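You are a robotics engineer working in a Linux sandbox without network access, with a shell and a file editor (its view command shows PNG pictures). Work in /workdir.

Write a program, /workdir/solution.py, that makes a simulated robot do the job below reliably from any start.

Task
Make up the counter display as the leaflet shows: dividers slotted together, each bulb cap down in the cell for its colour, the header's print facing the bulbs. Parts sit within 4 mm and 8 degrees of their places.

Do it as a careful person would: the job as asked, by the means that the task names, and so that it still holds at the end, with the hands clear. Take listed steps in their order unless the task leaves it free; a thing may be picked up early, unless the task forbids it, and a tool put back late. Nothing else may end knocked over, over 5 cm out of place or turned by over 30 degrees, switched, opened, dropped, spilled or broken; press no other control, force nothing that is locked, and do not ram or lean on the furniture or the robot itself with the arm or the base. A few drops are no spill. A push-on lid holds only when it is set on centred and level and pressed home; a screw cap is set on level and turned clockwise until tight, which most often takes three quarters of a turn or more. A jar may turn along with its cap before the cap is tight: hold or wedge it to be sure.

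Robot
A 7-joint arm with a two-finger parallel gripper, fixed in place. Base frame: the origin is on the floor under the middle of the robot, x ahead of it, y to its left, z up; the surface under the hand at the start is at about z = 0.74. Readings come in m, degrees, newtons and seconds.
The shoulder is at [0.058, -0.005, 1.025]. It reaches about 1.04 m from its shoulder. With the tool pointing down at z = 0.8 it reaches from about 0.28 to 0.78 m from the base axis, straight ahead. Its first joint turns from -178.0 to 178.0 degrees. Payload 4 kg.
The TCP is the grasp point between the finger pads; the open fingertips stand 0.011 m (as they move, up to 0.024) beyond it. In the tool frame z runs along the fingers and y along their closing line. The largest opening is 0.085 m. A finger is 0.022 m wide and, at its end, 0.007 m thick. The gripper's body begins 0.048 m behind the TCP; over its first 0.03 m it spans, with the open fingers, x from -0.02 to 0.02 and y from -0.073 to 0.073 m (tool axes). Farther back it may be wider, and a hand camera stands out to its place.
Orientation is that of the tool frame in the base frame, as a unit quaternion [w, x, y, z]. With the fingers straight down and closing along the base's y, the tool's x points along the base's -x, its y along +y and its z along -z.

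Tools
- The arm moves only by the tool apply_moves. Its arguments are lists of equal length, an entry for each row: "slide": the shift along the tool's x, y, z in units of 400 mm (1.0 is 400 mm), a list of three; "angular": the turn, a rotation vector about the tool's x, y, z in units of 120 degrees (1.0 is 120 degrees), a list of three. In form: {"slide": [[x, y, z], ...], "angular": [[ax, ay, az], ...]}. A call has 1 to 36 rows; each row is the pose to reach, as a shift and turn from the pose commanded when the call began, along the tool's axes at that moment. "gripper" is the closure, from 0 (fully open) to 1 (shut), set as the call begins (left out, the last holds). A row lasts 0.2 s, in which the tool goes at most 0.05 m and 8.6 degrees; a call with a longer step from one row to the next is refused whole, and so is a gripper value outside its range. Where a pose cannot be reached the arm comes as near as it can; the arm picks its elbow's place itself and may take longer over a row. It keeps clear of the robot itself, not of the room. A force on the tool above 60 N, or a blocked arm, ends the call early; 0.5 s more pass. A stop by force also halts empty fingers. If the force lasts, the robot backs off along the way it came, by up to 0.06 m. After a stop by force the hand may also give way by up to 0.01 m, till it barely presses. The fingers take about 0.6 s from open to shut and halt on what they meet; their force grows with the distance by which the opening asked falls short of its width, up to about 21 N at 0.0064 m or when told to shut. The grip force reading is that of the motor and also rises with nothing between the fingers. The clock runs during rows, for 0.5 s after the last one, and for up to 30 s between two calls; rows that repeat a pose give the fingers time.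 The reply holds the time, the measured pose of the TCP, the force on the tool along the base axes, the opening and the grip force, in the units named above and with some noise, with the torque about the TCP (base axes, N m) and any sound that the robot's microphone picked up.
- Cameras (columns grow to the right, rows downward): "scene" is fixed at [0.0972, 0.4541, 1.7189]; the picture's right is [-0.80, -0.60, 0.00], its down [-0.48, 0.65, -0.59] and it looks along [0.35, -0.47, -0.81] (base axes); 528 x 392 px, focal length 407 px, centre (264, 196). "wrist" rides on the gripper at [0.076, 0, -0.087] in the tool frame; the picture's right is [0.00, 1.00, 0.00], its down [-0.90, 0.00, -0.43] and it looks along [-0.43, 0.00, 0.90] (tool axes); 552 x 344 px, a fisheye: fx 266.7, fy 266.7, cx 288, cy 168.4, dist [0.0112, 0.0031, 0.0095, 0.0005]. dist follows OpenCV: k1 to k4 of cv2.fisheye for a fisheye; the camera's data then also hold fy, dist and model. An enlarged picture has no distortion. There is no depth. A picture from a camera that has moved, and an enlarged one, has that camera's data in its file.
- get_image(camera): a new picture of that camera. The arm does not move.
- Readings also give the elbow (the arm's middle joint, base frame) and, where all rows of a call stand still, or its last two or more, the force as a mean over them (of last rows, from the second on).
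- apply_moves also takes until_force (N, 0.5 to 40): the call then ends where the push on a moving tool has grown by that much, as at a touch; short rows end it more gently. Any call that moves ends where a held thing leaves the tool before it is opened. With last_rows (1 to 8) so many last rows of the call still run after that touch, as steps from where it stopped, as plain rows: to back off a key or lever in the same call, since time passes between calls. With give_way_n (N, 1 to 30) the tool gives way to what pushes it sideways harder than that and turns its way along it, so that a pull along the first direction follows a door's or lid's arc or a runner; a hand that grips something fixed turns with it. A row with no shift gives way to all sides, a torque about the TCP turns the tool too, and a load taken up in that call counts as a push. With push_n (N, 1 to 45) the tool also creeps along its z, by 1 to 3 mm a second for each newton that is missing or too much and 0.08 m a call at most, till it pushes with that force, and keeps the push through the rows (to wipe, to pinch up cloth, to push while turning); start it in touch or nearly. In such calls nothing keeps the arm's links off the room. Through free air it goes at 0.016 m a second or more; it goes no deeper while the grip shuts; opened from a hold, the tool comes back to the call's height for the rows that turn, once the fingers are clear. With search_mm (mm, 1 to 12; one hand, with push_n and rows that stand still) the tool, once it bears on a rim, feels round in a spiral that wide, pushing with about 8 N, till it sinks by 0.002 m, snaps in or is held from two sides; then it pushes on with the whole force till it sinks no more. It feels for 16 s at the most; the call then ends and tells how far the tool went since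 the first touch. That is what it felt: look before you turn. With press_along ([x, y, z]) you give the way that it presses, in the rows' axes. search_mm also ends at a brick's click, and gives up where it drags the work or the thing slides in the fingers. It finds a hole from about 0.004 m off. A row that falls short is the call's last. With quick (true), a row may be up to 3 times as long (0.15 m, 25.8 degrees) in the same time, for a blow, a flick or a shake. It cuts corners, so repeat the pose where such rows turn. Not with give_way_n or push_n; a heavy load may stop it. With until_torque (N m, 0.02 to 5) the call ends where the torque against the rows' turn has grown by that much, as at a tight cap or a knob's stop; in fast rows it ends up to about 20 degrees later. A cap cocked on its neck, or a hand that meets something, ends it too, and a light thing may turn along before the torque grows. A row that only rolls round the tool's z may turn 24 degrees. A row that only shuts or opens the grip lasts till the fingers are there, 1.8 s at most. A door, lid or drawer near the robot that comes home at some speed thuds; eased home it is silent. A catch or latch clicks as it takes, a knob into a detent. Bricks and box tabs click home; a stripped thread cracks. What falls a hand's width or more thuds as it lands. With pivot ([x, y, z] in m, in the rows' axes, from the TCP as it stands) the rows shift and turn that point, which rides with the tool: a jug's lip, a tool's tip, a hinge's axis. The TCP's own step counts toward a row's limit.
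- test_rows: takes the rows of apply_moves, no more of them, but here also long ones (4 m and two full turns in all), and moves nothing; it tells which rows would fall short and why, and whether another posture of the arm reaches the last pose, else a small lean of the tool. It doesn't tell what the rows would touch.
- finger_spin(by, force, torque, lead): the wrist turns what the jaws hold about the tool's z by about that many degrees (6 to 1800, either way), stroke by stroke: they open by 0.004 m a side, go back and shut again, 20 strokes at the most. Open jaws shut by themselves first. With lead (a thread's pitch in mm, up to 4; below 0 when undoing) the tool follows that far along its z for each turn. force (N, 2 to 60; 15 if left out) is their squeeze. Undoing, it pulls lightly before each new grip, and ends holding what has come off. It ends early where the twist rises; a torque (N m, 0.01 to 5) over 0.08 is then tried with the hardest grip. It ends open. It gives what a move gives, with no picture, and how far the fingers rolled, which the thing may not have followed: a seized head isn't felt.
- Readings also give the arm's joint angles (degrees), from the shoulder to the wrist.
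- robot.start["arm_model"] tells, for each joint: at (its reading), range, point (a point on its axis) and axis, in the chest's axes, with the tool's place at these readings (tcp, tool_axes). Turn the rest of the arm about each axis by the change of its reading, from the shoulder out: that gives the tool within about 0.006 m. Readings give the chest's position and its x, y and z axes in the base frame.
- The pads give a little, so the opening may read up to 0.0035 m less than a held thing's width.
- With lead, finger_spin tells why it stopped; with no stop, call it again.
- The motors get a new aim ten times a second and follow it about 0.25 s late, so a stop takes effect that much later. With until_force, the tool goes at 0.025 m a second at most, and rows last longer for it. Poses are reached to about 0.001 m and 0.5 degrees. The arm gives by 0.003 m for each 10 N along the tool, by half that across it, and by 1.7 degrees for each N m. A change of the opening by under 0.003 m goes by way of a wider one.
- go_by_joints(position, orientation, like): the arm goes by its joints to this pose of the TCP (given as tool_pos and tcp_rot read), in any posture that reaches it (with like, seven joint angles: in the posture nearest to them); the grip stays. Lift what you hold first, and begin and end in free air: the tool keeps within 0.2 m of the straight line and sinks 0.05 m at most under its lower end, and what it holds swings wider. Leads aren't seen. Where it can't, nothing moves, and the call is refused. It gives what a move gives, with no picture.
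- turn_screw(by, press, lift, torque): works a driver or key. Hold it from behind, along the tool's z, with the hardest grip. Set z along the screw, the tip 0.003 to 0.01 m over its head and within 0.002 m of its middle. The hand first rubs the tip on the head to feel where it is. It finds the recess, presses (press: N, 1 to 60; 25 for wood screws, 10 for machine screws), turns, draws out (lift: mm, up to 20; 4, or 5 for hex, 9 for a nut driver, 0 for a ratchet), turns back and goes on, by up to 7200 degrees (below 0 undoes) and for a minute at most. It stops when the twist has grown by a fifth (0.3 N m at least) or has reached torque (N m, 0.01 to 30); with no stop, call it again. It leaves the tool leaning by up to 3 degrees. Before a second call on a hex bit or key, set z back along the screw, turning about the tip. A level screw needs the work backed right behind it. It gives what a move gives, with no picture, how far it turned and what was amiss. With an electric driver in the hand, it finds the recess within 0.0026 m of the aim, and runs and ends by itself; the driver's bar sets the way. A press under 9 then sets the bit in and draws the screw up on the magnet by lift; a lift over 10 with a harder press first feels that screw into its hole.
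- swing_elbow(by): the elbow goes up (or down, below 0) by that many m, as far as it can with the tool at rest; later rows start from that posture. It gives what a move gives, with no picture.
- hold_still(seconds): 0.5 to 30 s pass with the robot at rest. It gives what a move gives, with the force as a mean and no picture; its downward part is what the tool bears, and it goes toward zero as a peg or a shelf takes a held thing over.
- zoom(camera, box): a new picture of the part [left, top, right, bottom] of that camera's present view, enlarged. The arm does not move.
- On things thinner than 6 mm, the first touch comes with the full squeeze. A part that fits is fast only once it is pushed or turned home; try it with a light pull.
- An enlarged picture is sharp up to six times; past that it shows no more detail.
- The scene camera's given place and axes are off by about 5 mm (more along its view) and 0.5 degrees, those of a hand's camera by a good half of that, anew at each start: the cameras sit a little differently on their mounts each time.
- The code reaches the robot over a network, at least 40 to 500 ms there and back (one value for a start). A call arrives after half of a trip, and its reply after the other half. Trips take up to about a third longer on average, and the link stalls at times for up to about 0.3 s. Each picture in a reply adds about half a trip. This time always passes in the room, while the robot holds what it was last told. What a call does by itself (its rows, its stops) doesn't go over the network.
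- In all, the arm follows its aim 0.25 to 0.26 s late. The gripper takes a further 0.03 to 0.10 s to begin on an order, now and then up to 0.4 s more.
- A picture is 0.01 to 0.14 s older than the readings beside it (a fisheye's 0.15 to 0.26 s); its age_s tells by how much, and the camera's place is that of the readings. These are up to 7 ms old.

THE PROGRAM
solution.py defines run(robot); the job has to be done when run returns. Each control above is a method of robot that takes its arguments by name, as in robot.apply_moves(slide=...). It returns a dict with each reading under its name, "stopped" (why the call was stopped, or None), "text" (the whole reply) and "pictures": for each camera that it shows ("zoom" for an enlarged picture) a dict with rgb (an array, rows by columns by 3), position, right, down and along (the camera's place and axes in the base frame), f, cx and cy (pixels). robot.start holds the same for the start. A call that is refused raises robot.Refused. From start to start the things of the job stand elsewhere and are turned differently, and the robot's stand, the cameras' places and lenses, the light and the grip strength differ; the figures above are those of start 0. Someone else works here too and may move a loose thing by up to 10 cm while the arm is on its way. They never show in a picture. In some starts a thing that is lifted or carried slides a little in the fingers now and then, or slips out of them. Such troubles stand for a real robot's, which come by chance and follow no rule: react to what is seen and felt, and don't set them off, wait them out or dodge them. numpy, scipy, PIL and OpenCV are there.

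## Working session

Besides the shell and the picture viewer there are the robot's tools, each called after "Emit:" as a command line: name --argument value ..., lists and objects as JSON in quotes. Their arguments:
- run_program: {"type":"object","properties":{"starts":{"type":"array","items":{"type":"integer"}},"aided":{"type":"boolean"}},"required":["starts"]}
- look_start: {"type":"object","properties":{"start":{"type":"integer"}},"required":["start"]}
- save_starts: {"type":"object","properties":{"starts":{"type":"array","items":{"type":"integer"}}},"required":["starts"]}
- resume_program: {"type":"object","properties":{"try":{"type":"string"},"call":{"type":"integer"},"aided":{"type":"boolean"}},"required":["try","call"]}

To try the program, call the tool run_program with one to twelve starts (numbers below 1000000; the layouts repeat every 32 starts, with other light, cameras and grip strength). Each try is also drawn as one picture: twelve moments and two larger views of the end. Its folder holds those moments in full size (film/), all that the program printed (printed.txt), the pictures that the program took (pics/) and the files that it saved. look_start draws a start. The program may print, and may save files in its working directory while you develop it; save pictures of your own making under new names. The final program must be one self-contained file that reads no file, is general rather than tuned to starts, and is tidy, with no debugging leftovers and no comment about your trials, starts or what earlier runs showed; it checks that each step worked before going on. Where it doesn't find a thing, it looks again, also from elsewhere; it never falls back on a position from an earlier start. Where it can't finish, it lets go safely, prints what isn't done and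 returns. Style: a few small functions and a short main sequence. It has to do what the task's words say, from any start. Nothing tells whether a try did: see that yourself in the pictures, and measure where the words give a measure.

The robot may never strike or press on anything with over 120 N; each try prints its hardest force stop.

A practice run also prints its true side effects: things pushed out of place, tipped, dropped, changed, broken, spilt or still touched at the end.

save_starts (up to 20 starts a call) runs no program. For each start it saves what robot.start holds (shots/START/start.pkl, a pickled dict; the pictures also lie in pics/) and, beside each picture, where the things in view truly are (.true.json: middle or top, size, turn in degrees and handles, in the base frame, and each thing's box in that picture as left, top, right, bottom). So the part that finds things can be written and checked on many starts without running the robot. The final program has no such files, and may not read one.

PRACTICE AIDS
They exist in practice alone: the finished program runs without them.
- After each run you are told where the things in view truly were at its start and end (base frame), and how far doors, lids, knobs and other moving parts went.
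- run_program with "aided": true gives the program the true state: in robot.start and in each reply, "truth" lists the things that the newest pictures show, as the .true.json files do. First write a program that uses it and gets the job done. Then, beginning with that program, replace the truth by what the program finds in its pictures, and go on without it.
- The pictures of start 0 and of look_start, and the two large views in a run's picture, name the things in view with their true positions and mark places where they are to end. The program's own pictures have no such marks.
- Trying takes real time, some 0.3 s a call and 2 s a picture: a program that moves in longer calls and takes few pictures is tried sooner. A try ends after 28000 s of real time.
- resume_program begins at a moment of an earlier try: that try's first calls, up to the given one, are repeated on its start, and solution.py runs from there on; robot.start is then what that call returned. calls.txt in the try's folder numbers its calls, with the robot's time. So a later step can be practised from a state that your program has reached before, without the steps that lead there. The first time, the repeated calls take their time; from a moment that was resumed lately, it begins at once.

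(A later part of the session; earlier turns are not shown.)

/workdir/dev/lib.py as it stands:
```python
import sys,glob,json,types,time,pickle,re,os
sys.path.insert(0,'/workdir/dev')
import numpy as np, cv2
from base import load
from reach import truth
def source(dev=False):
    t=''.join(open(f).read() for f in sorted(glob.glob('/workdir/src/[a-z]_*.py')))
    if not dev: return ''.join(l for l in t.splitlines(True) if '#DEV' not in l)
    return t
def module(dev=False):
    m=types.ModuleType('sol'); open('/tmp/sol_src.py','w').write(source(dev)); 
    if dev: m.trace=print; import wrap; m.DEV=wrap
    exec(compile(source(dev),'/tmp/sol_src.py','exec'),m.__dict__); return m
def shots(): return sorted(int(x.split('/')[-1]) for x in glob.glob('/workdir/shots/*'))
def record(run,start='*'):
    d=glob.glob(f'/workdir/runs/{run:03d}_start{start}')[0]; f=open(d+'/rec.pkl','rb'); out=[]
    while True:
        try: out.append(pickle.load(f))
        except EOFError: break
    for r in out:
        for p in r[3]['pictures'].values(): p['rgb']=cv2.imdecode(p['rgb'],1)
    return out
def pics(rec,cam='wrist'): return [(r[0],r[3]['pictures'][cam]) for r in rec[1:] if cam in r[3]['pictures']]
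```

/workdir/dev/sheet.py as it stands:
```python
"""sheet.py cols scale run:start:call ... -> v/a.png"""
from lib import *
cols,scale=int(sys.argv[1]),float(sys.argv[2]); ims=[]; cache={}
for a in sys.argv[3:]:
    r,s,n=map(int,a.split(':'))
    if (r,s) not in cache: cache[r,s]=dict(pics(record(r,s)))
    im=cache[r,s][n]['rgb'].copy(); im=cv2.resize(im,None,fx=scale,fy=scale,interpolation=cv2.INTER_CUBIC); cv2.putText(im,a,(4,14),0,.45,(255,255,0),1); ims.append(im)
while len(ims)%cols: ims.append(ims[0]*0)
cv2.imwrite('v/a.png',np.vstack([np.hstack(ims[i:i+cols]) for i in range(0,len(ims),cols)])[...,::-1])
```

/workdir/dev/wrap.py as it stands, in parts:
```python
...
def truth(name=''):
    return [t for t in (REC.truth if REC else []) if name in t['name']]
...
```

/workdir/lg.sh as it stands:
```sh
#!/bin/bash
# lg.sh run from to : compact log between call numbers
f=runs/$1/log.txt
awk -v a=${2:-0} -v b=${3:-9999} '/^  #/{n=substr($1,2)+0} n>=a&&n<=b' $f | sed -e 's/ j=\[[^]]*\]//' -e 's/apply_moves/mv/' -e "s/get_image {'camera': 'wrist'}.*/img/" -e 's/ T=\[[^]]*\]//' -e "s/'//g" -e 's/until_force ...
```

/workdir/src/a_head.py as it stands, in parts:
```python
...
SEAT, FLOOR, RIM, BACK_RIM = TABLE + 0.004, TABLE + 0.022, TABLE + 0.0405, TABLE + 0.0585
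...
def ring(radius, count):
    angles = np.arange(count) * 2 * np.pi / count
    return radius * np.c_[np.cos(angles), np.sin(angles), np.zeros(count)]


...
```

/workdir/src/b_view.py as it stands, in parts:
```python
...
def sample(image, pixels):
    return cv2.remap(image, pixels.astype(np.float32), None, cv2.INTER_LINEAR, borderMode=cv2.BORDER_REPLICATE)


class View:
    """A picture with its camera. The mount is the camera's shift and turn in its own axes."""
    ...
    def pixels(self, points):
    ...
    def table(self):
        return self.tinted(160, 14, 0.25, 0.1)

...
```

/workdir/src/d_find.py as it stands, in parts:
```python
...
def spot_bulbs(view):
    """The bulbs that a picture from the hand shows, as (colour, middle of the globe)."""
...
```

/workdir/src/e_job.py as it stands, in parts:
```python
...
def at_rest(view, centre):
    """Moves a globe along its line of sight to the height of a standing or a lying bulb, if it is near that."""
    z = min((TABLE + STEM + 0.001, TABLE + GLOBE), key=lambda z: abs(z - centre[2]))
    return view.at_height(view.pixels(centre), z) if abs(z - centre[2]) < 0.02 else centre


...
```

```bash
cd /workdir && for s in 8 2; do grep -h "header at\|TRUE\|short of\|GRIP\|  end \|tray fit" runs/018_start$s/log.txt | tail -n +4| cut -c1-130; echo; done
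```

```text
   end -1 False 3.0 0.8908146 0.09513127058744435
   TRUE card err mm [1.2 2.1 0. ] yaw 0.2 tilt 2
GRIP (np.float64(-2.7755575615628914e-17), 0, 0, 0, 0) 0.8080243687648655
   TRUE card err mm [1.2 3.  0. ] yaw 0.2 tilt 2
   tray fit [ 0.0002 -0.0001  0.0193] [(24, 24), (18, 20), (5, 5), (0, 0), (0, 0)]
   TRUE held header moved in hand mm (tool axes) [-12.9   0.4  -0.5] left after look None tilt 0
   header at [-0.8  4.1 47.1] [-1.1  0.5  0.3] [-0.07 -0.01 -0.01]
   header at [-0.5  3.8 44.9] [-0.7 -0.7  0. ] [-0.07 -0.03 -0.04]
   header at [-0.7  3.3 42.3] [-0.2  0.2 -0.5] [-0.06  0.01 -0.03]
   header at [-1.2  3.9 41.3] [-0.2  0.2 -0.8] [-0.15 -0.02 -0.01]
   header at [-0.9  3.4 39. ] [-0.2  0.4  0.3] [-0.1  -0.01 -0.08]
   header at [-1.2  3.4 36.5] [-0.6 -1.2  0.2] [-0.07 -0.05 -0.04]
   header at [-0.3  3.7 35. ] [0.1 0.3 0.5] [-0.13 -0.04 -0.05]
   header at [-0.9  3.6 34.5] [-0.5  0.6  2.9] [-0.09 -0.18 -0.05]
   header at [-4.4  3.8 35.3] [-0.7  0.  -1.1] [-0.06 -0.01 -0.04]
   header at [-5.   3.9 34.3] [-1.6  1.2  3.5] [-0.14 -0.19 -0.04]
   header at [-8.5  4.  35.1] [-0.5  1.   0.6] [-0.06 -0.06 -0.01]
   header at [-8.7  4.2 34.8] [-1.2  1.7  2.5] [-0.11 -0.16 -0.02]
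   header at [-9.5  4.4 33.6] [-0.5  1.2  4.8] [-0.16 -0.28 -0.03]
   header at [-12.6   4.7  32.7] [ 0.2 -0.3  0.1] [-0.12 -0.03 -0.01]
   header at [-12.3   4.1  31.3] [-0.5  0.4 -0.4] [-0.08 -0.02  0.02]
   header at [-12.4   3.8  28.3] [ 0.4 -0.6 -1.4] [-0.06  0.01 -0.02]
   header at [-12.4   3.6  26.7] [-0.8 -0.2  0.1] [-0.04 -0.02 -0.01]
   header at [-13.    4.3  25.6] [-0.6  0.2  0.2] [-0.12 -0.04 -0.02]
   header at [-12.5   3.2  23.7] [-0.2 -0.1  0.4] [-0.03 -0.01  0.01]
   header at [-12.5   3.6  21.4] [-0.2  0.  -0.9] [-0.05  0.02  0.  ]
   header at [-11.9   3.6  19. ] [ 0.3 -0.3 -0.3] [-0.05 -0.03  0.03]
   short of seat -0.0006733780964892633

   end -1 False 2.3 0.62397194 0.04669086262583735
   TRUE card err mm [ 2.4  1.5 -0. ] yaw -0.3 tilt 2
GRIP (np.float64(-2.7755575615628914e-17), 0, 0, 18, 0) 10.938698748595966
   TRUE card err mm [ 2.4  2.6 -0. ] yaw -0.1 tilt 2
   tray fit [ 0.0003  0.0004 -0.0555] [(24, 24), (18, 19), (23, 24), (0, 0), (0, 0)]
   TRUE held header moved in hand mm (tool axes) [ 4.2 -0.8  2.1] left after look None tilt 0
   header at [-0.4  3.8 46.8] [-0.2  0.1  0.2] [-0.09  0.   -0.04]
   header at [ 0.5  2.9 44.8] [ 0.  -0.8 -0.7] [-0.05  0.02 -0.06]
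   header at [ 0.4  2.6 43.5] [-0.6  0.  -0.2] [-0.07  0.01 -0.05]
   header at [ 0.3  4.  41.1] [-0.7 -0.4 -0.3] [-0.08  0.01 -0.07]
   header at [ 0.9  4.3 39. ] [-1.1 -0.5  0.3] [-0.12  0.01 -0.06]
   header at [ 0.1  4.2 37.2] [ 0.   0.3 -0.3] [-0.06 -0.03 -0.05]
   header at [ 1.1  4.9 36.4] [-0.3  0.1  3.1] [-0.11  0.16 -0.08]
   header at [ 4.5  4.1 38.2] [-0.6 -0.2 -0.6] [-0.07 -0.01  0.  ]
   header at [ 4.5  4.1 35.5] [-0.9  0.5 -2. ] [-0.11 -0.01 -0.01]
   header at [ 5.4  4.7 33.4] [ 0.1 -0.1  0.1] [-0.06 -0.   -0.03]
   header at [ 5.3  4.2 31.1] [-1.4 -0.6 -0.2] [-0.1   0.02 -0.05]
   header at [ 5.6  4.3 29. ] [-1.4  0.3 -0.7] [-0.08 -0.02  0.  ]
   header at [ 5.6  4.  26.4] [-0.3 -1.2  0.5] [-0.07  0.01 -0.02]
   header at [ 5.4  3.8 25.9] [-1.7  0.   0.6] [-0.05  0.05 -0.01]
   header at [ 4.7  3.8 23.1] [-1.1 -1.5 -0.4] [-0.11 -0.01  0.01]
   header at [ 4.6  3.6 21. ] [-0.6  0.  -0.3] [-0.12 -0.   -0.04]
   header at [ 4.6  3.2 19.6] [-1.  -0.5 -0.2] [-0.09 -0.   -0.06]
   short of seat 0.001583357815503006
```

```bash
cd /workdir && tail -n 14 runs/015_start7/log.txt | sed -e 's/ j=\[[^]]*\]//' -e 's/ T=\[[^]]*\]//' | cut -c1-170; cat runs/015_start7/printed.txt; echo; tail -n 6 runs/015_start3/log.txt | cut -c1-150; grep -o "^  #[0-9]* get_image" runs/015_start7/log.txt | tail -12 | tr -d '\n'; python - <<'EOF'
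import sys; sys.path.insert(0,'/workdir/dev')
from lib import *
for s in shots():
    T=truth(s); print(s,sum('bulb' in t['name'] for t in T),[(t['name'],t['centre'],t['tilt']) for t in T if 'bulb' in t['name'] and t['tilt']>10],end='; ') 
EOF
```

```text
   TRUE bulb err mm fit [  5.2 -13.   10.5] high [  5.2 -12.9  10.5] found 0.77 tilt 76
  #257 apply_moves {'until_force': 4.0, 'rows': 12} t=520.6 p=[0.2528, -0.2709, 0.7815] F=[0.1, 1.3, 0.5] w=0.0699 g=0.8 stopped in row 12: the force on the tool changed 
  #258 apply_moves {'gripper': 0.176, 'rows': 1} t=521.5 p=[0.2522, -0.2704, 0.782] F=[-0.3, -0.4, 1.2] w=0.0699 g=0.6  
  #259 apply_moves {'rows': 5} t=523.1 p=[0.2507, -0.2698, 0.8327] F=[-0.2, 0.1, 0.2] w=0.0699 g=0.0  
GRIP (180, 0, 315) 0.37699226812860614
  #260 apply_moves {'rows': 9} t=525.6 p=[0.2172, -0.272, 0.8929] F=[0.2, 0.2, 0.3] w=0.0699 g=0.1  
  #261 get_image {'camera': 'wrist'} t=None p=None F=None T=None w=None g=None  taken
  #262 apply_moves {'gripper': 0.176, 'rows': 9} t=528.6 p=[0.2521, -0.2684, 0.8359] F=[-0.2, -0.3, -0.7] w=0.0699 g=0.1  
  #263 get_image {'camera': 'wrist'} t=None p=None F=None T=None w=None g=None  taken
   pairs [array([-7.8,  0.4]), array([-9. ,  0.5]), array([-0.1, -0.2])]
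   TRUE bulb err mm fit [  4.7 -12.9  10.5] high [  4.6 -12.8  10.5] found 0.79 tilt 76
  #264 apply_moves {'until_force': 4.0, 'rows': 12} t=532.1 p=[0.2546, -0.268, 0.7824] F=[-0.2, 0.1, 0.9] w=0.0699 g=0.1 stopped in row 12: the force on the tool changed 
  #265 apply_moves {'gripper': 0.176, 'rows': 1} t=533.0 p=[0.2547, -0.268, 0.7824] F=[0.8, -0.2, 0.8] w=0.0699 g=0.1  
  #266 apply_moves {'rows': 5} t=534.6 p=[0.253, -0.2684, 0.8336] F=[-0.8, -0.6, 0.0] w=0.0699 g=0.0  
Not finished: a blue bulb could not be taken
calls 266 real s 475

  #155 apply_moves {'until_force': 4.0, 'rows': 13} t=303.1 p=[0.354, 0.0493, 0.8293] F=[-0.2, 0.2, 0.5] T=[0.0, -0.03, 0.0] w=0.0446 g=27.9 j=[-22, 2
  #156 apply_moves {'rows': 2} t=304.1 p=[0.3549, 0.05, 0.8289] F=[0.5, 0.0, 0.3] T=[-0.01, 0.0, -0.01] w=0.0446 g=27.5 j=[-21, 27, -40, 130, 34, 33, 
  #157 apply_moves {'until_force': 6.0, 'rows': 6} t=306.1 p=[0.3545, 0.0496, 0.808] F=[-0.7, 0.3, 1.0] T=[-0.01, 0.03, 0.02] w=0.0446 g=27.7 j=[-19, 
   short of seat -3.079646796344537e-05
  #158 apply_moves {'gripper': 0.412, 'rows': 1} t=307.1 p=[0.3546, 0.0497, 0.8083] F=[0.7, 0.8, 0.4] T=[-0.01, -0.01, 0.01] w=0.0499 g=0.0 j=[-19, 30
  #159 apply_moves {'rows': 5} t=308.7 p=[0.3559, 0.0503, 0.8581] F=[0.1, 0.4, 0.4] T=[-0.02, 0.03, -0.01] w=0.0499 g=0.1 j=[-27, 24, -47, 128, 29, 39
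  #219 get_image  #224 get_image  #233 get_image  #235 get_image  #240 get_image  #242 get_image  #247 get_image  #249 get_image  #254 get_image  #256 get_image  #261 get_image  #263 get_image0 9 []; 1 9 [('yellow party bulb', [0.357, -0.594, 0.759], 76)]; 2 9 []; 3 9 []; 4 9 []; 5 9 []; 6 9 []; 7 9 []; 8 9 []; 9 9 []; 10 9 []; 11 9 []; 12 9 []; 13 9 []; 14 9 []; 15 9 []; 16 9 []; 17 9 []; 18 9 []; 19 9 []; 20 9 []; 21 9 []; 22 9 []; 23 9 []; 24 9 []; 25 9 []; 26 9 []; 27 9 []; 28 9 []; 29 9 []; 30 9 []; 31 9 []; 33 9 [('yellow party bulb', [0.357, -0.594, 0.759], 76)]; 34 9 []; 56 9 []; 65 9 [('yellow party bulb', [0.357, -0.594, 0.759], 76)]; 
```

```bash
cd /workdir && ./lg.sh 015_start7 195 226 150 | grep -v "tray fit\|globe\|pairs\|held" ; python - <<'EOF'
import sys; sys.path.insert(0,'/workdir/dev')
from lib import *
rec=record(15,7); last={}
for r in rec:
    for t in r[3].get('truth',[]):
        if 'blue' in t['name'] and t['centre'][1]<-0.15:
            k=(tuple(np.round(t['centre'],2)),t['tilt'])
            if k not in last: last[k]=1; print(r[0],t['centre'],t['tilt'])
EOF
python dev/sheet.py 3 1 15:7:219 15:7:233 15:7:235 15:7:240 15:7:261 15:7:263
```

```text
  #195 img
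  #196 mv {uf: 4.0, rows: 13} t=408.3 p=[0.4204, -0.0987, 0.8271] F=[-0.2, 0.1, 0.5] w=0.0449 g=29.0  
  #197 mv {rows: 2} t=409.4 p=[0.4216, -0.097, 0.8272] F=[0.5, -0.5, -0.3] w=0.0449 g=28.2  
  #198 mv {uf: 6.0, rows: 6} t=411.4 p=[0.4215, -0.0966, 0.8079] F=[-0.9, -0.4, 0.3] w=0.0449 g=28.7 stopped in row 6: force; the commanded pose now l
   short of seat 0.00010329899690408872
  #199 mv {gripper: 0.412, rows: 1} t=412.4 p=[0.4217, -0.0969, 0.8086] F=[0.5, 0.0, 2.3] w=0.0499 g=0.2  
  #200 mv {rows: 5} t=414.1 p=[0.4212, -0.0965, 0.8569] F=[0.3, -0.9, 0.4] w=0.0499 g=0.1  
GRIP (180, 0, 315) 0.44242118234465316
  #201 mv {rows: 16} t=418.1 p=[0.3065, -0.4795, 0.9216] F=[-1.0, 0.2, 0.3] w=0.0499 g=0.1  
  #202 img
  #203 mv {gripper: 0.176, rows: 8} t=421.4 p=[0.3357, -0.4796, 0.8626] F=[-0.1, -0.4, 0.3] w=0.07 g=0.1  
  #204 img
   TRUE bulb err mm fit [103.8  38.7   4. ] high [103.8  38.7   4. ] found 1.0 tilt 0
  #205 mv {uf: 4.0, rows: 12} t=424.8 p=[0.3367, -0.4763, 0.8041] F=[-0.1, 0.9, 0.9] w=0.07 g=0.1  
  #206 mv {gripper: 1.0, rows: 1} t=426.6 p=[0.3366, -0.4764, 0.8043] F=[0.5, -0.1, 0.3] w=0.0449 g=29.1  
  #207 mv {rows: 6} t=428.4 p=[0.3365, -0.4774, 0.834] F=[0.2, 0.4, -0.1] w=0.0449 g=28.4  
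  #208 mv {rows: 16} t=432.3 p=[0.4197, -0.158, 0.8915] F=[-0.1, 0.0, -0.1] w=0.0449 g=28.4  
  #209 img
  #210 mv {uf: 4.0, rows: 13} t=436.1 p=[0.4218, -0.1566, 0.8296] F=[0.0, 0.8, -0.9] w=0.0449 g=28.5  
  #211 mv {rows: 2} t=437.1 p=[0.4218, -0.1583, 0.83] F=[0.7, -0.3, -0.3] w=0.0449 g=29.2  
  #212 mv {rows: 2} t=438.2 p=[0.421, -0.1576, 0.8298] F=[0.0, 0.5, 0.0] w=0.0449 g=28.4  
  #213 mv {uf: 6.0, rows: 6} t=440.4 p=[0.4215, -0.158, 0.8079] F=[-0.3, 0.3, 1.2] w=0.0449 g=28.9 stopped in row 6: force; the commanded pose now lie
   short of seat -0.00041990114114431876
  #214 mv {gripper: 0.412, rows: 1} t=441.5 p=[0.4214, -0.158, 0.8088] F=[0.3, 0.6, 1.1] w=0.05 g=0.7  
  #215 mv {rows: 5} t=443.1 p=[0.4193, -0.1568, 0.8583] F=[-0.4, -0.5, -0.3] w=0.05 g=0.0  
GRIP (195, 8, 315) 8.154115611762625
  #216 mv {rows: 15} t=446.9 p=[0.5101, -0.5191, 0.9175] F=[0.3, -1.0, 1.2] w=0.05 g=0.1  
  #217 img
  #218 mv {gripper: 0.176, rows: 5} t=449.6 p=[0.5387, -0.5207, 0.8626] F=[-0.2, 0.2, -0.7] w=0.0697 g=0.0  
  #219 img
   TRUE bulb err mm fit [ 0.5 -0.3  0. ] high [0.5 0.  0. ] found 1.0 tilt 0
  #220 mv {uf: 4.0, rows: 12} t=452.9 p=[0.5454, -0.5203, 0.8042] F=[-0.4, -0.4, -0.2] w=0.0697 g=0.0  
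  #221 mv {gripper: 1.0, rows: 1} t=454.7 p=[0.5451, -0.5208, 0.8043] F=[0.3, 0.9, -0.2] w=0.0451 g=29.0  
  #222 mv {rows: 6} t=456.5 p=[0.5452, -0.5195, 0.8346] F=[0.1, -0.2, -0.1] w=0.0451 g=28.4  
  #223 mv {rows: 21} t=461.5 p=[0.3566, 0.0222, 0.8915] F=[0.3, -0.5, 0.6] w=0.0451 g=28.9  
  #224 img
  #225 mv {uf: 4.0, rows: 13} t=465.3 p=[0.3583, 0.0245, 0.8305] F=[0.4, 0.6, 0.3] w=0.0451 g=28.8  
  #226 mv {rows: 2} t=466.3 p=[0.3593, 0.0237, 0.8314] F=[-0.8, 0.9, -0.1] w=0.0451 g=28.6  
0 [0.55, -0.403, 0.776] 0
0 [0.275, -0.359, 0.776] 0
154 [0.258, -0.283, 0.759] 76
164 [0.55, -0.403, 0.805] 0
243 [0.258, -0.283, 0.759] 75
```

View /workdir/v/a.png

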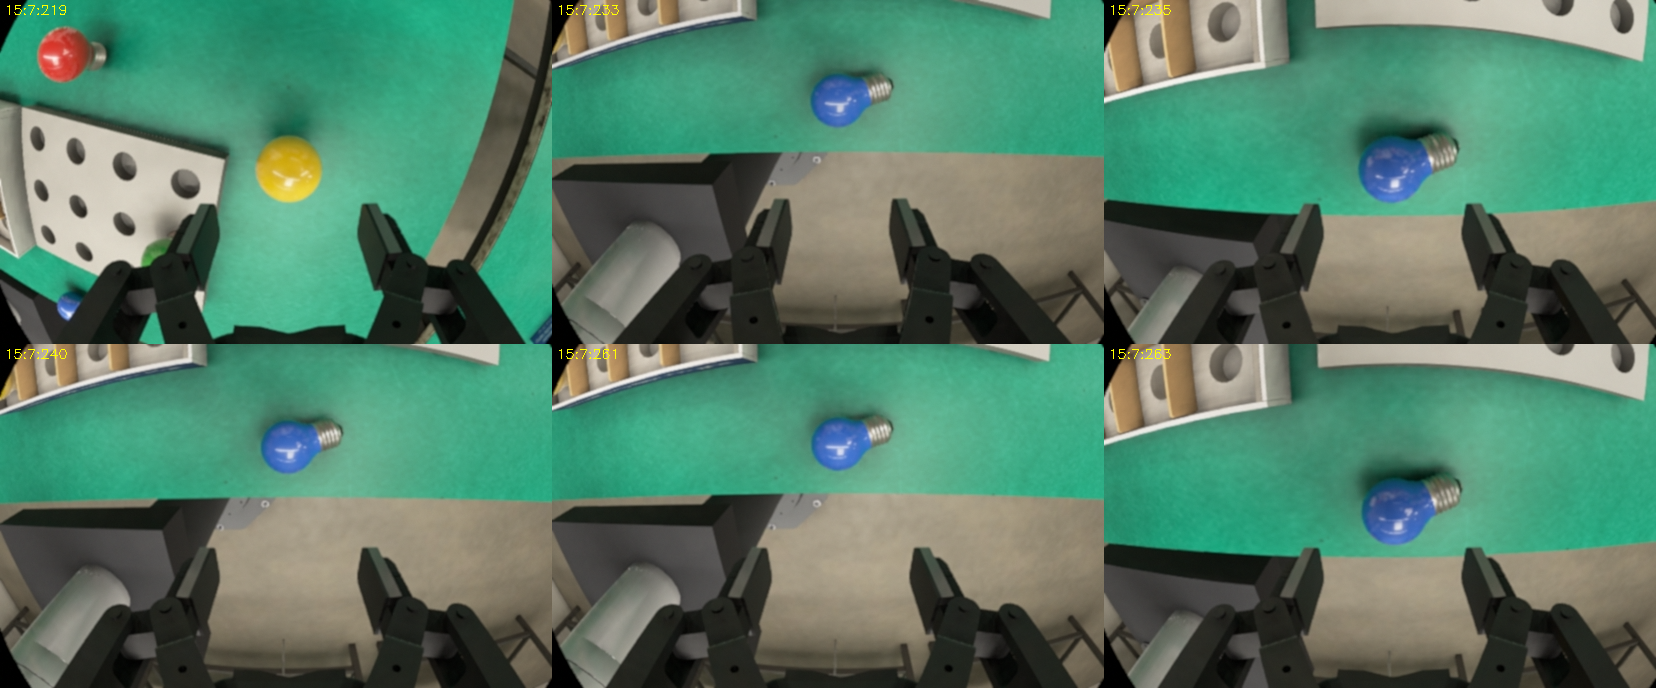

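```bash
cd /workdir && python - <<'EOF'
import sys; sys.path.insert(0,'/workdir/dev')
from lib import *
rec=record(15,7)
print([(r[0],t['tilt']) for r in rec for t in r[3].get('truth',[]) if 'blue' in t['name'] and np.hypot(t['centre'][0]-.27,t['centre'][1]+.32)<.06 and r[3]['pictures']][:12])
EOF
./lg.sh 015_start7 136 160 120 | grep -v "tray fit\|globe\|pairs\|held"
```

```text
[(0, 0), (2, 0), (4, 0), (6, 0), (8, 0), (10, 0), (12, 0), (14, 0), (16, 0), (18, 0), (23, 0), (30, 0)]
  #136 mv {rows: 14} t=288.6 p=[0.344, -0.3879, 0.9191] F=[0.3, -0.6, 0.1] w=0.0503 g=0.1  
  #137 img
  #138 mv {gripper: 0.176, rows: 8} t=292.1 p=[0.3778, -0.3779, 0.8628] F=[0.3, 0.2, -0.4] w=0.0701 g=0.0  
  #139 img
   TRUE bulb err mm fit [ 63.2 -61.3   0. ] high [ 63.4 -61.2   0. ] found 1.0 tilt 0
  #140 mv {uf: 4.0, rows: 12} t=295.4 p=[0.3779, -0.3795, 0.8072] F=[0.3, 0.3, -0.1] w=0.0701 g=0.0  
  #141 mv {gripper: 1.0, rows: 1} t=297.0 p=[0.3778, -0.3794, 0.8078] F=[-0.7, -0.2, -0.4] w=0.045 g=28.3  
  #142 mv {rows: 6} t=298.8 p=[0.3778, -0.3786, 0.8378] F=[-0.6, 0.2, 0.7] w=0.045 g=28.8  
  #143 mv {rows: 14} t=302.4 p=[0.4877, -0.1571, 0.8922] F=[0.0, 0.1, -0.2] w=0.045 g=28.9  
  #144 img
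  #145 mv {uf: 4.0, rows: 13} t=306.1 p=[0.4869, -0.1593, 0.829] F=[-0.2, -0.6, -0.5] w=0.045 g=27.7  
  #146 mv {rows: 2} t=307.1 p=[0.489, -0.1566, 0.8293] F=[0.6, 0.2, -0.6] w=0.045 g=28.6  
  #147 mv {rows: 2} t=308.2 p=[0.4891, -0.1582, 0.8281] F=[0.4, -0.1, -0.4] w=0.045 g=28.4  
  #148 mv {uf: 6.0, rows: 6} t=310.0 p=[0.4882, -0.1589, 0.8141] F=[-0.6, 0.5, -0.3] w=0.045 g=28.0 stopped in row 6: fo
   short of seat 0.006275890576441512
  #149 mv {push_n: 7.0, search_mm: 4, press_along: [(0.0018353869807484307), (0.0007937348925458899), (0.999998000667777
  #150 mv {gripper: 0.412, rows: 1} t=317.1 p=[0.4851, -0.1601, 0.8031] F=[0.0, -0.6, -0.4] w=0.0496 g=0.0  
  #151 mv {rows: 5} t=318.8 p=[0.4851, -0.1603, 0.8525] F=[-0.8, -1.3, 0.2] w=0.0496 g=0.1  
GRIP (165, 0, 315) 0.637214842015906
  #152 mv {rows: 15} t=322.6 p=[0.242, -0.3504, 0.9219] F=[-1.0, -0.2, 0.4] w=0.0496 g=0.0  
  #153 img
  #154 mv {gripper: 0.176, rows: 8} t=325.5 p=[0.2758, -0.3579, 0.8627] F=[0.6, 0.1, 0.6] w=0.0701 g=0.0  heard: thud
  #155 img
   TRUE bulb err mm fit [-16.6  75.8 -17. ] high [-16.3  75.7 -17. ] found 0.0 tilt 76
GRIP (165, 0, 315) 0.24054817534923909
  #156 mv {rows: 8} t=328.2 p=[0.2428, -0.3502, 0.922] F=[-0.3, -0.3, 0.2] w=0.0701 g=0.0  
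  #157 img
GRIP (195, 0, 315) 0.4866636649209956
  #158 mv {rows: 12} t=332.1 p=[0.5177, -0.4108, 0.9184] F=[-0.2, 0.7, -0.2] w=0.0701 g=0.1  
  #159 img
  #160 mv {gripper: 0.176, rows: 8} t=335.6 p=[0.5479, -0.4024, 0.8655] F=[-0.2, -0.6, 0.0] w=0.0701 g=0.1  
```

```bash
cd /workdir && ./lg.sh 015_start7 139 144 170 | grep "globe\|pairs\|TRUE"; for s in 4 7 9 10 11; do grep -h "globe \|short of" runs/015_start$s/log.txt | grep -A1 globe | grep -v '^--' | paste - - | sed -e 's/ray at own height, tool axes//' | awk '{gsub(/[\[\]]/," "); printf "%.2f ray %5.1f %5.1f free %5.1f %5.1f %5.1f short %5.1f\n",$2,$3,$4,$7,$8,$9,$13*1000}' | sed "s/^/$s /"; done | sort -k12 -n | awk '{printf "%s%s", $0, (NR%2?"   |   ":"\n")}'
```

```text
   pairs [array([ 1.4, -0.1]), array([ 0.2, -0.1]), array([ 9.4, -0.2])]
   TRUE bulb err mm fit [ 63.2 -61.3   0. ] high [ 63.4 -61.2   0. ] found 1.0 tilt 0
   globe 0.6666666666666666 ray at own height, tool axes [ 0.0608  0.7117 -0.0037] free [-1.9356  0.7239  2.6728]
10 0.50 ray  -0.7   0.4 free  -2.1   0.4   1.9 short  -0.2   |   10 0.56 ray  -0.8  -0.0 free  -1.8   0.0   1.4 short  -0.0
10 0.65 ray  -0.1  -0.4 free  -1.3  -0.4   1.6 short   9.4   |   10 0.65 ray  -0.8  -1.1 free  -1.7  -1.1   1.3 short  -0.3
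10 0.67 ray   0.1  -0.2 free  -1.4  -0.3   2.1 short  10.2   |   10 0.67 ray  -0.4  -0.2 free  -1.6  -0.2   1.6 short   0.0
10 0.67 ray  -0.4  -0.3 free  -0.7  -0.3   0.5 short   0.0   |   10 0.73 ray   0.2  -0.6 free   0.3  -0.5  -0.1 short  10.3
10 0.73 ray  -0.1   0.0 free  -0.6   0.0   0.7 short   0.2   |   10 0.73 ray  -0.1  -1.1 free  -0.7  -1.1   0.8 short  -0.1
10 0.79 ray  -0.2  -0.8 free  -0.6  -0.8   0.5 short   0.2   |   10 0.94 ray   1.5  -0.3 free  -1.8  -0.3   4.6 short   4.0
11 0.00 ray   0.0   0.0 free   0.0   0.0   0.0 short   0.0   |   11 0.58 ray  -0.7  -0.7 free  -2.1  -0.7   2.0 short   0.0
11 0.69 ray   0.7  -0.2 free  -3.1  -0.1   5.5 short   4.3   |   11 0.71 ray  -0.0   0.4 free  -1.3   0.5   1.8 short   0.2
11 0.71 ray  -0.5   0.6 free  -0.9   0.6   0.5 short   0.2   |   11 0.71 ray  -0.6   0.3 free  -0.5   0.3   0.0 short  -0.1
11 0.73 ray  -0.5  -0.7 free  -1.3  -0.7   1.0 short  -0.2   |   11 0.73 ray  -0.7   1.1 free  -1.5   1.1   1.1 short  -0.1
11 0.77 ray  -0.4  -0.6 free  -1.3  -0.6   1.2 short  -0.2   |   11 0.81 ray  -0.3  -0.6 free  -1.0  -0.6   0.9 short  10.4
11 0.81 ray  -0.8  -0.1 free  -0.5  -0.1  -0.3 short  -0.5   |   11 0.92 ray   1.2   0.6 free  -2.0   0.6   4.5 short   0.0
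11 0.96 ray   0.7  -0.3 free  -0.0  -0.3   1.0 short  10.4   |   4 0.50 ray   3.2  -0.3 free   7.4  -0.1  -7.4 short  11.0
4 0.71 ray  -1.5  -2.2 free  -2.1  -2.2   0.8 short  -0.1   |   4 0.75 ray  -1.0  -1.3 free  -1.4  -1.3   0.6 short  10.2
4 0.79 ray   0.1  -1.1 free  -1.1  -1.1   1.6 short   0.0   |   4 0.83 ray  -3.2  -1.0 free  -0.4  -0.9  -3.8 short  -3.4
4 0.85 ray  -1.2   0.7 free  -1.6   0.7   0.7 short   0.0   |   4 0.88 ray   0.9  -0.4 free  -2.6  -0.5   5.0 short   4.0
4 0.90 ray  -0.6  -0.5 free  -0.9  -0.6   0.5 short  -0.1   |   4 0.92 ray  -0.9  -0.5 free  -1.3  -0.6   0.5 short   0.5
4 0.94 ray  -0.6   1.0 free  -1.0   1.0   0.6 short  -0.1   |   4 0.98 ray  -1.0   0.8 free  -1.1   0.8   0.0 short  -0.4
4 1.00 ray  -0.9  -1.0 free  -1.3  -1.0   0.6 short   0.2   |   7 0.56 ray  -0.6  -0.0 free  -2.3   0.0   2.3 short   0.2
7 0.67 ray   0.1   0.7 free  -1.9   0.7   2.7 short   6.3   |   7 0.67 ray  -0.9   0.6 free  -2.0   0.6   1.6 short  -0.3
7 0.69 ray  -0.7  -2.1 free  -1.3  -2.1   0.8 short  -0.4   |   7 0.73 ray  -0.1  -1.0 free  -2.3  -0.9   2.9 short   0.0
7 0.73 ray  -0.6  -0.1 free  -2.2  -0.1   2.2 short  10.2   |   7 0.73 ray  -0.8  -0.9 free  -1.8  -0.9   1.4 short   0.1
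7 0.73 ray  -1.2   1.3 free  -3.1   1.4   2.4 short  10.1   |   7 0.83 ray  -0.7  -0.5 free  -2.1  -0.5   1.9 short  10.2
9 0.56 ray  -0.9   0.4 free  -2.1   0.4   1.6 short   9.7   |   9 0.62 ray  -0.5  -0.1 free  -2.1  -0.1   2.1 short   0.2
9 0.65 ray  -0.4   0.7 free  -3.1   0.7   3.6 short  10.6   |   9 0.65 ray  -0.4  -0.3 free  -1.4  -0.3   1.3 short  -0.1
9 0.67 ray  -0.8  -0.2 free  -2.6  -0.2   2.3 short  10.0   |   9 0.69 ray  -0.5  -0.6 free  -2.0  -0.6   2.0 short  -0.2
9 0.71 ray   0.1  -0.1 free  -0.4  -0.1   0.6 short   9.8   |   9 0.73 ray  -0.3  -0.3 free  -0.9  -0.3   0.8 short  -0.2
9 0.75 ray  -0.0   0.2 free  -0.6   0.2   0.8 short   0.2   |   9 0.77 ray  -0.4  -0.0 free  -1.6  -0.0   1.6 short   9.0
9 0.79 ray  -0.5   0.6 free  -1.0   0.6   0.8 short  -0.4   |   9 0.96 ray  -0.2  -0.3 free  -0.7  -0.3   0.7 short   0.2
```

```bash
cd /workdir && cat > dev/t_pad.py <<'EOF'
from lib import *
S=module(True); globals().update({k:v for k,v in vars(S).items() if not k.startswith('__') and k!='truth'}); S.trace=lambda *a:None
def mount_of(d):
    l=[l for l in open(d+'/log.txt') if l.startswith('TRAY')][-1]; return np.array(re.findall(r'\[(.*?)\]',l)[-1].split(),float)
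res=[]; ims=[]
for s in (3,4,7,9,10,11):
    d=f'runs/015_start{s}'; rec={r[0]:r for r in record(15,s)}; mount=mount_of(d); L=open(d+'/log.txt').read().split('\n')
    for i,l in enumerate(L):
        if 'pairs' in l:
            n=int(re.match(r'  #(\d+)',L[i-1])[1]); 
            if 'wrist' not in rec[n-2][3]['pictures']: continue
            hi=View(rec[n-2][3]['pictures']['wrist'],mount); lo=View(rec[n][3]['pictures']['wrist'],mount)
            aim=np.array(rec[n-1][3]['tool_pos'])-[0,0,0.073]
            B=spot_bulbs(hi)
            if not B: continue
            col,c=min(B,key=lambda b:norm((b[1]-aim)[:2])); c=at_rest(hi,c)
            T=[t for t in rec[n][3]['truth'] if 'bulb' in t['name'] and norm(np.array(t['centre'][:2])-c[:2])<0.01]
            out=[]
            for v in (hi,lo):
                px=v.pixels(np.r_[c[:2],FLOOR]+ring(0.026,36))[None]
                out+= [sample(v.table(),px).mean(), sample(((v.hsv[1]<0.25)&(v.hsv[2]>0.3)).astype(np.float32),px).mean()]
            pr=[np.array(x.split(','),float)[0] for x in re.findall(r'array\(\[(.*?)\]',l)]
            res.append((T[0]['centre'][2] if T else 0,s,n,col,np.round(out,2),pr))
for r in sorted(res,key=lambda r:(r[0],r[4][0])): print(*r[:5],np.round(r[5],1))
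EOF
python dev/t_pad.py
```

```text
0 4 193 yellow [0.   0.55 0.   0.58] [ 2.3  1.  11.2]
0 7 139 blue [0.   0.59 0.   0.65] [1.4 0.2 9.4]
0 10 186 yellow [0.  0.5 0.  0.6] [1.3 0.2 8.6]
0 7 204 yellow [0.29 0.14 0.4  0.16] [-0.  -1.1  7. ]
0 9 205 yellow [0.36 0.   0.34 0.03] [ 0.4 -0.7  7.8]
0 9 178 red [0.41 0.02 0.2  0.18] [ 0.3 -0.8  7.9]
0 3 107 red [0.48 0.1  0.55 0.08] [ 0.2 -0.9  7.6]
0 10 173 red [0.49 0.05 0.55 0.06] [-0.1 -1.2  7.3]
0 11 188 yellow [0.49 0.   0.55 0.  ] [ 0.1 -1.   7.7]
0 11 104 red [0.5  0.08 0.55 0.09] [ 0.5 -0.6  7.9]
0 4 103 red [0.53 0.04 0.56 0.03] [ 0.1 -0.9  7.3]
0 4 223 blue [0.54 0.   0.56 0.  ] [ 0.1 -1.   7.4]
0 7 155 blue [0.54 0.   1.   0.  ] [ 0.3 -0.9  8.2]
0 10 130 blue [0.55 0.   0.58 0.06] [-0.  -1.1  7.2]
0 3 135 blue [0.56 0.   0.58 0.04] [ 0.2 -0.9  7.7]
0 11 146 blue [0.56 0.   0.54 0.  ] [ 0.2 -0.4  4.5]
0 9 137 blue [0.58 0.   0.58 0.06] [ 0.2 -1.   8. ]
0 7 235 blue [0.81 0.   0.61 0.03] [-7.8 -9.   0.1]
0 7 242 blue [0.81 0.01 0.69 0.03] [-8.  -9.  -0.5]
0 7 249 blue [0.81 0.   0.61 0.03] [-7.6 -8.7 -0.1]
0 7 256 blue [0.81 0.   0.66 0.03] [-7.1 -8.1  0. ]
0 7 263 blue [0.81 0.01 0.63 0.02] [-7.8 -9.  -0.1]
0.776 10 200 yellow [0.14 0.34 0.25 0.34] [ 0.4 -0.7  7.9]
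0.776 9 109 red [0.37 0.09 0.37 0.04] [ 0.  -1.   7.4]
0.776 9 192 yellow [0.45 0.   0.37 0.06] [ 0.  -1.1  7.6]
0.776 9 247 red [0.45 0.08 0.39 0.07] [ 0.3 -0.7  7.5]
0.776 3 121 yellow [0.46 0.   0.54 0.03] [ 0.1 -1.   7.4]
0.776 7 190 red [0.46 0.06 0.53 0.04] [ 0.4 -0.7  7.6]
0.776 9 123 yellow [0.47 0.   0.46 0.03] [ 0.1 -1.   7.5]
0.776 11 132 blue [0.47 0.09 0.42 0.23] [ 0.3 -2.  16.7]
0.776 9 164 green [0.48 0.   0.36 0.08] [ 0.2 -1.   8.1]
0.776 11 117 yellow [0.48 0.   0.54 0.05] [ 0.2 -0.8  7.6]
0.776 7 219 yellow [0.49 0.   0.5  0.  ] [ 0.1 -0.5  4.5]
0.776 9 232 green [0.49 0.   0.44 0.06] [-0.  -1.1  7.5]
0.776 10 117 yellow [0.49 0.   0.53 0.06] [ 0.6 -0.5  8.1]
0.776 4 118 yellow [0.5  0.   0.55 0.  ] [-0.  -1.1  7.5]
0.776 10 103 red [0.5  0.06 0.56 0.07] [ 0.3 -0.8  7.6]
0.776 11 207 yellow [0.5  0.   0.54 0.  ] [ 0.5 -0.6  7.9]
0.776 11 250 red [0.5  0.06 0.57 0.05] [ 0.7 -0.4  8.2]
0.776 7 111 red [0.51 0.05 0.56 0.07] [ 0.1 -1.   7.8]
0.776 10 241 red [0.51 0.06 0.56 0.06] [ 0.3 -0.9  8. ]
0.776 11 173 red [0.52 0.03 0.58 0.02] [ 0.5 -0.7  8.2]
0.776 7 161 blue [0.53 0.01 0.53 0.07] [ 0.2 -0.9  7.2]
0.776 4 148 blue [0.55 0.   0.58 0.  ] [ 0.1 -0.8  6. ]
0.776 4 178 red [0.55 0.03 0.59 0.01] [ 0.7 -0.9 11.8]
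0.776 4 251 red [0.55 0.04 0.56 0.03] [ 0.4 -0.6  6.9]
0.776 9 95 green [0.55 0.   0.58 0.04] [-0.2 -1.3  7.7]
0.776 10 228 green [0.55 0.   0.58 0.  ] [-0.  -1.1  7.4]
0.776 11 160 green [0.55 0.02 0.57 0.  ] [ 0.6 -0.6  8.4]
0.776 11 222 blue [0.55 0.   0.53 0.  ] [ 0.3 -0.1  2.4]
0.776 4 133 blue [0.56 0.   0.57 0.  ] [ 0.6 -0.5  8.1]
0.776 3 149 blue [0.57 0.   0.58 0.06] [-0.  -1.1  7.3]
0.776 9 218 blue [0.57 0.   0.55 0.07] [ 0.4 -0.7  7.8]
0.776 10 144 blue [0.57 0.   0.56 0.  ] [-0.4 -1.1  4.7]
0.776 7 97 green [0.58 0.   0.62 0.  ] [-0.1 -2.  12.7]
0.776 7 176 green [0.58 0.   0.58 0.05] [-0.3 -1.4  6.6]
0.776 10 214 blue [0.58 0.   0.56 0.06] [-0.1 -1.2  7.3]
0.776 3 92 green [0.59 0.   0.59 0.04] [ 0.1 -1.   7.4]
0.776 10 90 green [0.59 0.   0.58 0.03] [ 0.1 -1.   7.7]
0.776 11 90 green [0.59 0.   0.6  0.06] [ 0.1 -0.9  7.5]
0.776 10 159 green [0.6  0.   0.61 0.03] [-0.2 -1.2  7.1]
0.776 4 89 green [0.61 0.   0.58 0.  ] [ 0.1 -1.   7.5]
0.776 11 236 green [0.61 0.   0.58 0.  ] [ 0.5 -0.6  8.1]
0.776 4 163 green [0.62 0.   0.59 0.  ] [ 0.2 -0.9  7.7]
0.776 4 237 green [0.62 0.   0.69 0.  ] [-0.  -2.2 14.9]
0.78 4 208 yellow [0.   0.54 0.   0.56] [1.3 0.3 8.4]
0.78 7 125 yellow [0.   0.51 0.   0.61] [ 0.7 -0.3  7.7]
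0.78 9 151 blue [0.   0.62 0.   0.69] [1.1 0.1 8.5]
```

```bash
cd /workdir && cat > dev/t_spot.py <<'EOF'
"""All bulbs spotted in recorded views that no true bulb explains."""
from lib import *
S=module(True); globals().update({k:v for k,v in vars(S).items() if not k.startswith('__') and k!='truth'}); S.trace=lambda *a:None
def mount_of(d):
    l=[l for l in open(d+'/log.txt') if l.startswith('TRAY')][-1]; return np.array(re.findall(r'\[(.*?)\]',l)[-1].split(),float)
run,s=int(sys.argv[1]),int(sys.argv[2]); d=f'runs/{run:03d}_start{s}'; rec=record(run,s); mount=mount_of(d)
for n,p in pics(rec):
    if n in map(int,sys.argv[3:]):
        v=View(p,mount); print(n,[(c[0],*at_rest(v,q).round(3).tolist(),round(float(q[2]),3),v.pixels(q).round().tolist()) for c,q in spot_bulbs(v)])
print([(t['name'][0],t['centre']) for t in truth(s%32) if 'bulb' in t['name']])
EOF
grep -n "BULBS" runs/015_start3/log.txt | cut -c1-400; grep -B3 "^TRAY" runs/015_start3/log.txt | cut -c1-60;  python dev/t_spot.py 15 3 4 6 8 10 90 105 119 133 147
```

```text
  #9 apply_moves {'rows': 15} t=19.4 p=[0.3834, 0.05, 0.9612
  #10 get_image {'camera': 'wrist'} t=None p=None F=None T=N
   tray fit [ 0.0014 -0.0036 -0.0723] [(84, 84), (93, 93), (
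TRAY [0.4461 0.0405] -6.4895672799057555 [-0.002   0.0024  0
4 [('r', 0.545, -0.168, 0.791, 0.791, [223.0, 248.0]), ('y', 0.674, -0.346, 0.791, 0.803, [212.0, 305.0]), ('y', 0.415, -0.282, 0.791, 0.796, [111.0, 248.0]), ('y', 0.354, -0.124, 0.791, 0.792, [125.0, 162.0]), ('g', 0.321, -0.349, 0.791, 0.795, [44.0, 239.0]), ('g', 0.806, -0.2, 0.762, 0.769, [298.0, 281.0]), ('b', 0.311, -0.256, 0.791, 0.792, [53.0, 205.0]), ('b', 0.632, -0.195, 0.791, 0.793, [249.0, 271.0]), ('b', 0.281, -0.158, 0.791, 0.789, [58.0, 144.0])]
6 [('r', 0.546, -0.169, 0.791, 0.783, [457.0, 252.0]), ('y', 0.411, -0.284, 0.791, 0.799, [388.0, 326.0]), ('y', 0.354, -0.124, 0.791, 0.795, [318.0, 292.0]), ('b', 0.632, -0.196, 0.791, 0.793, [506.0, 235.0]), ('b', 0.281, -0.158, 0.791, 0.793, [283.0, 318.0])]
8 [('r', 0.459, -0.129, 0.791, 0.788, [374.0, 19.0]), ('y', 0.354, -0.124, 0.791, 0.794, [427.0, 99.0]), ('b', 0.31, -0.256, 0.791, 0.793, [510.0, 54.0]), ('b', 0.281, -0.158, 0.791, 0.793, [470.0, 121.0])]
10 [('r', 0.545, -0.167, 0.791, 0.79, [111.0, 31.0]), ('y', 0.674, -0.344, 0.791, 0.799, [27.0, 20.0]), ('g', 0.806, -0.195, 0.762, 0.773, [74.0, 115.0]), ('b', 0.632, -0.194, 0.791, 0.792, [81.0, 62.0])]
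90 [('r', 0.543, -0.168, 0.791, 0.792, [33.0, 26.0]), ('r', 0.457, -0.128, 0.791, 0.791, [51.0, 109.0]), ('y', 0.413, -0.272, 0.791, 0.792, [158.0, 58.0]), ('y', 0.353, -0.122, 0.791, 0.793, [100.0, 187.0]), ('g', 0.319, -0.349, 0.791, 0.79, [293.0, 101.0]), ('b', 0.309, -0.255, 0.791, 0.789, [209.0, 164.0]), ('b', 0.279, -0.157, 0.791, 0.79, [159.0, 226.0])]
105 [('r', 0.458, -0.129, 0.791, 0.789, [290.0, 98.0]), ('y', 0.41, -0.277, 0.791, 0.796, [456.0, 116.0]), ('y', 0.353, -0.123, 0.791, 0.793, [312.0, 206.0]), ('g', 0.356, 0.117, 0.791, 0.789, [119.0, 240.0]), ('b', 0.309, -0.256, 0.791, 0.791, [437.0, 209.0])]
119 [('r', 0.422, 0.111, 0.791, 0.782, [77.0, 166.0]), ('y', 0.353, -0.123, 0.791, 0.791, [289.0, 100.0]), ('g', 0.358, 0.118, 0.791, 0.787, [109.0, 211.0]), ('b', 0.31, -0.255, 0.791, 0.789, [442.0, 76.0]), ('b', 0.28, -0.157, 0.791, 0.789, [362.0, 153.0])]
133 [('r', 0.424, 0.114, 0.791, 0.783, [30.0, 129.0]), ('g', 0.36, 0.12, 0.791, 0.787, [57.0, 174.0]), ('b', 0.309, -0.255, 0.791, 0.788, [380.0, 11.0]), ('b', 0.28, -0.157, 0.791, 0.788, [291.0, 98.0])]
147 [('r', 0.656, -0.443, 0.791, 0.791, [524.0, 33.0]), ('r', 0.544, -0.168, 0.791, 0.789, [287.0, 197.0]), ('y', 0.673, -0.347, 0.791, 0.792, [448.0, 20.0]), ('b', 0.631, -0.195, 0.791, 0.788, [291.0, 101.0]), ('b', 0.542, 0.096, 0.791, 0.791, [94.0, 238.0])]
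[('y', [0.674, -0.347, 0.776]), ('b', [0.31, -0.255, 0.776]), ('g', [0.523, -0.504, 0.776]), ('r', [0.545, -0.168, 0.776]), ('b', [0.632, -0.196, 0.776]), ('g', [0.419, -0.517, 0.776]), ('r', [0.657, -0.443, 0.776]), ('y', [0.354, -0.123, 0.776]), ('g', [0.32, -0.35, 0.776])]
```

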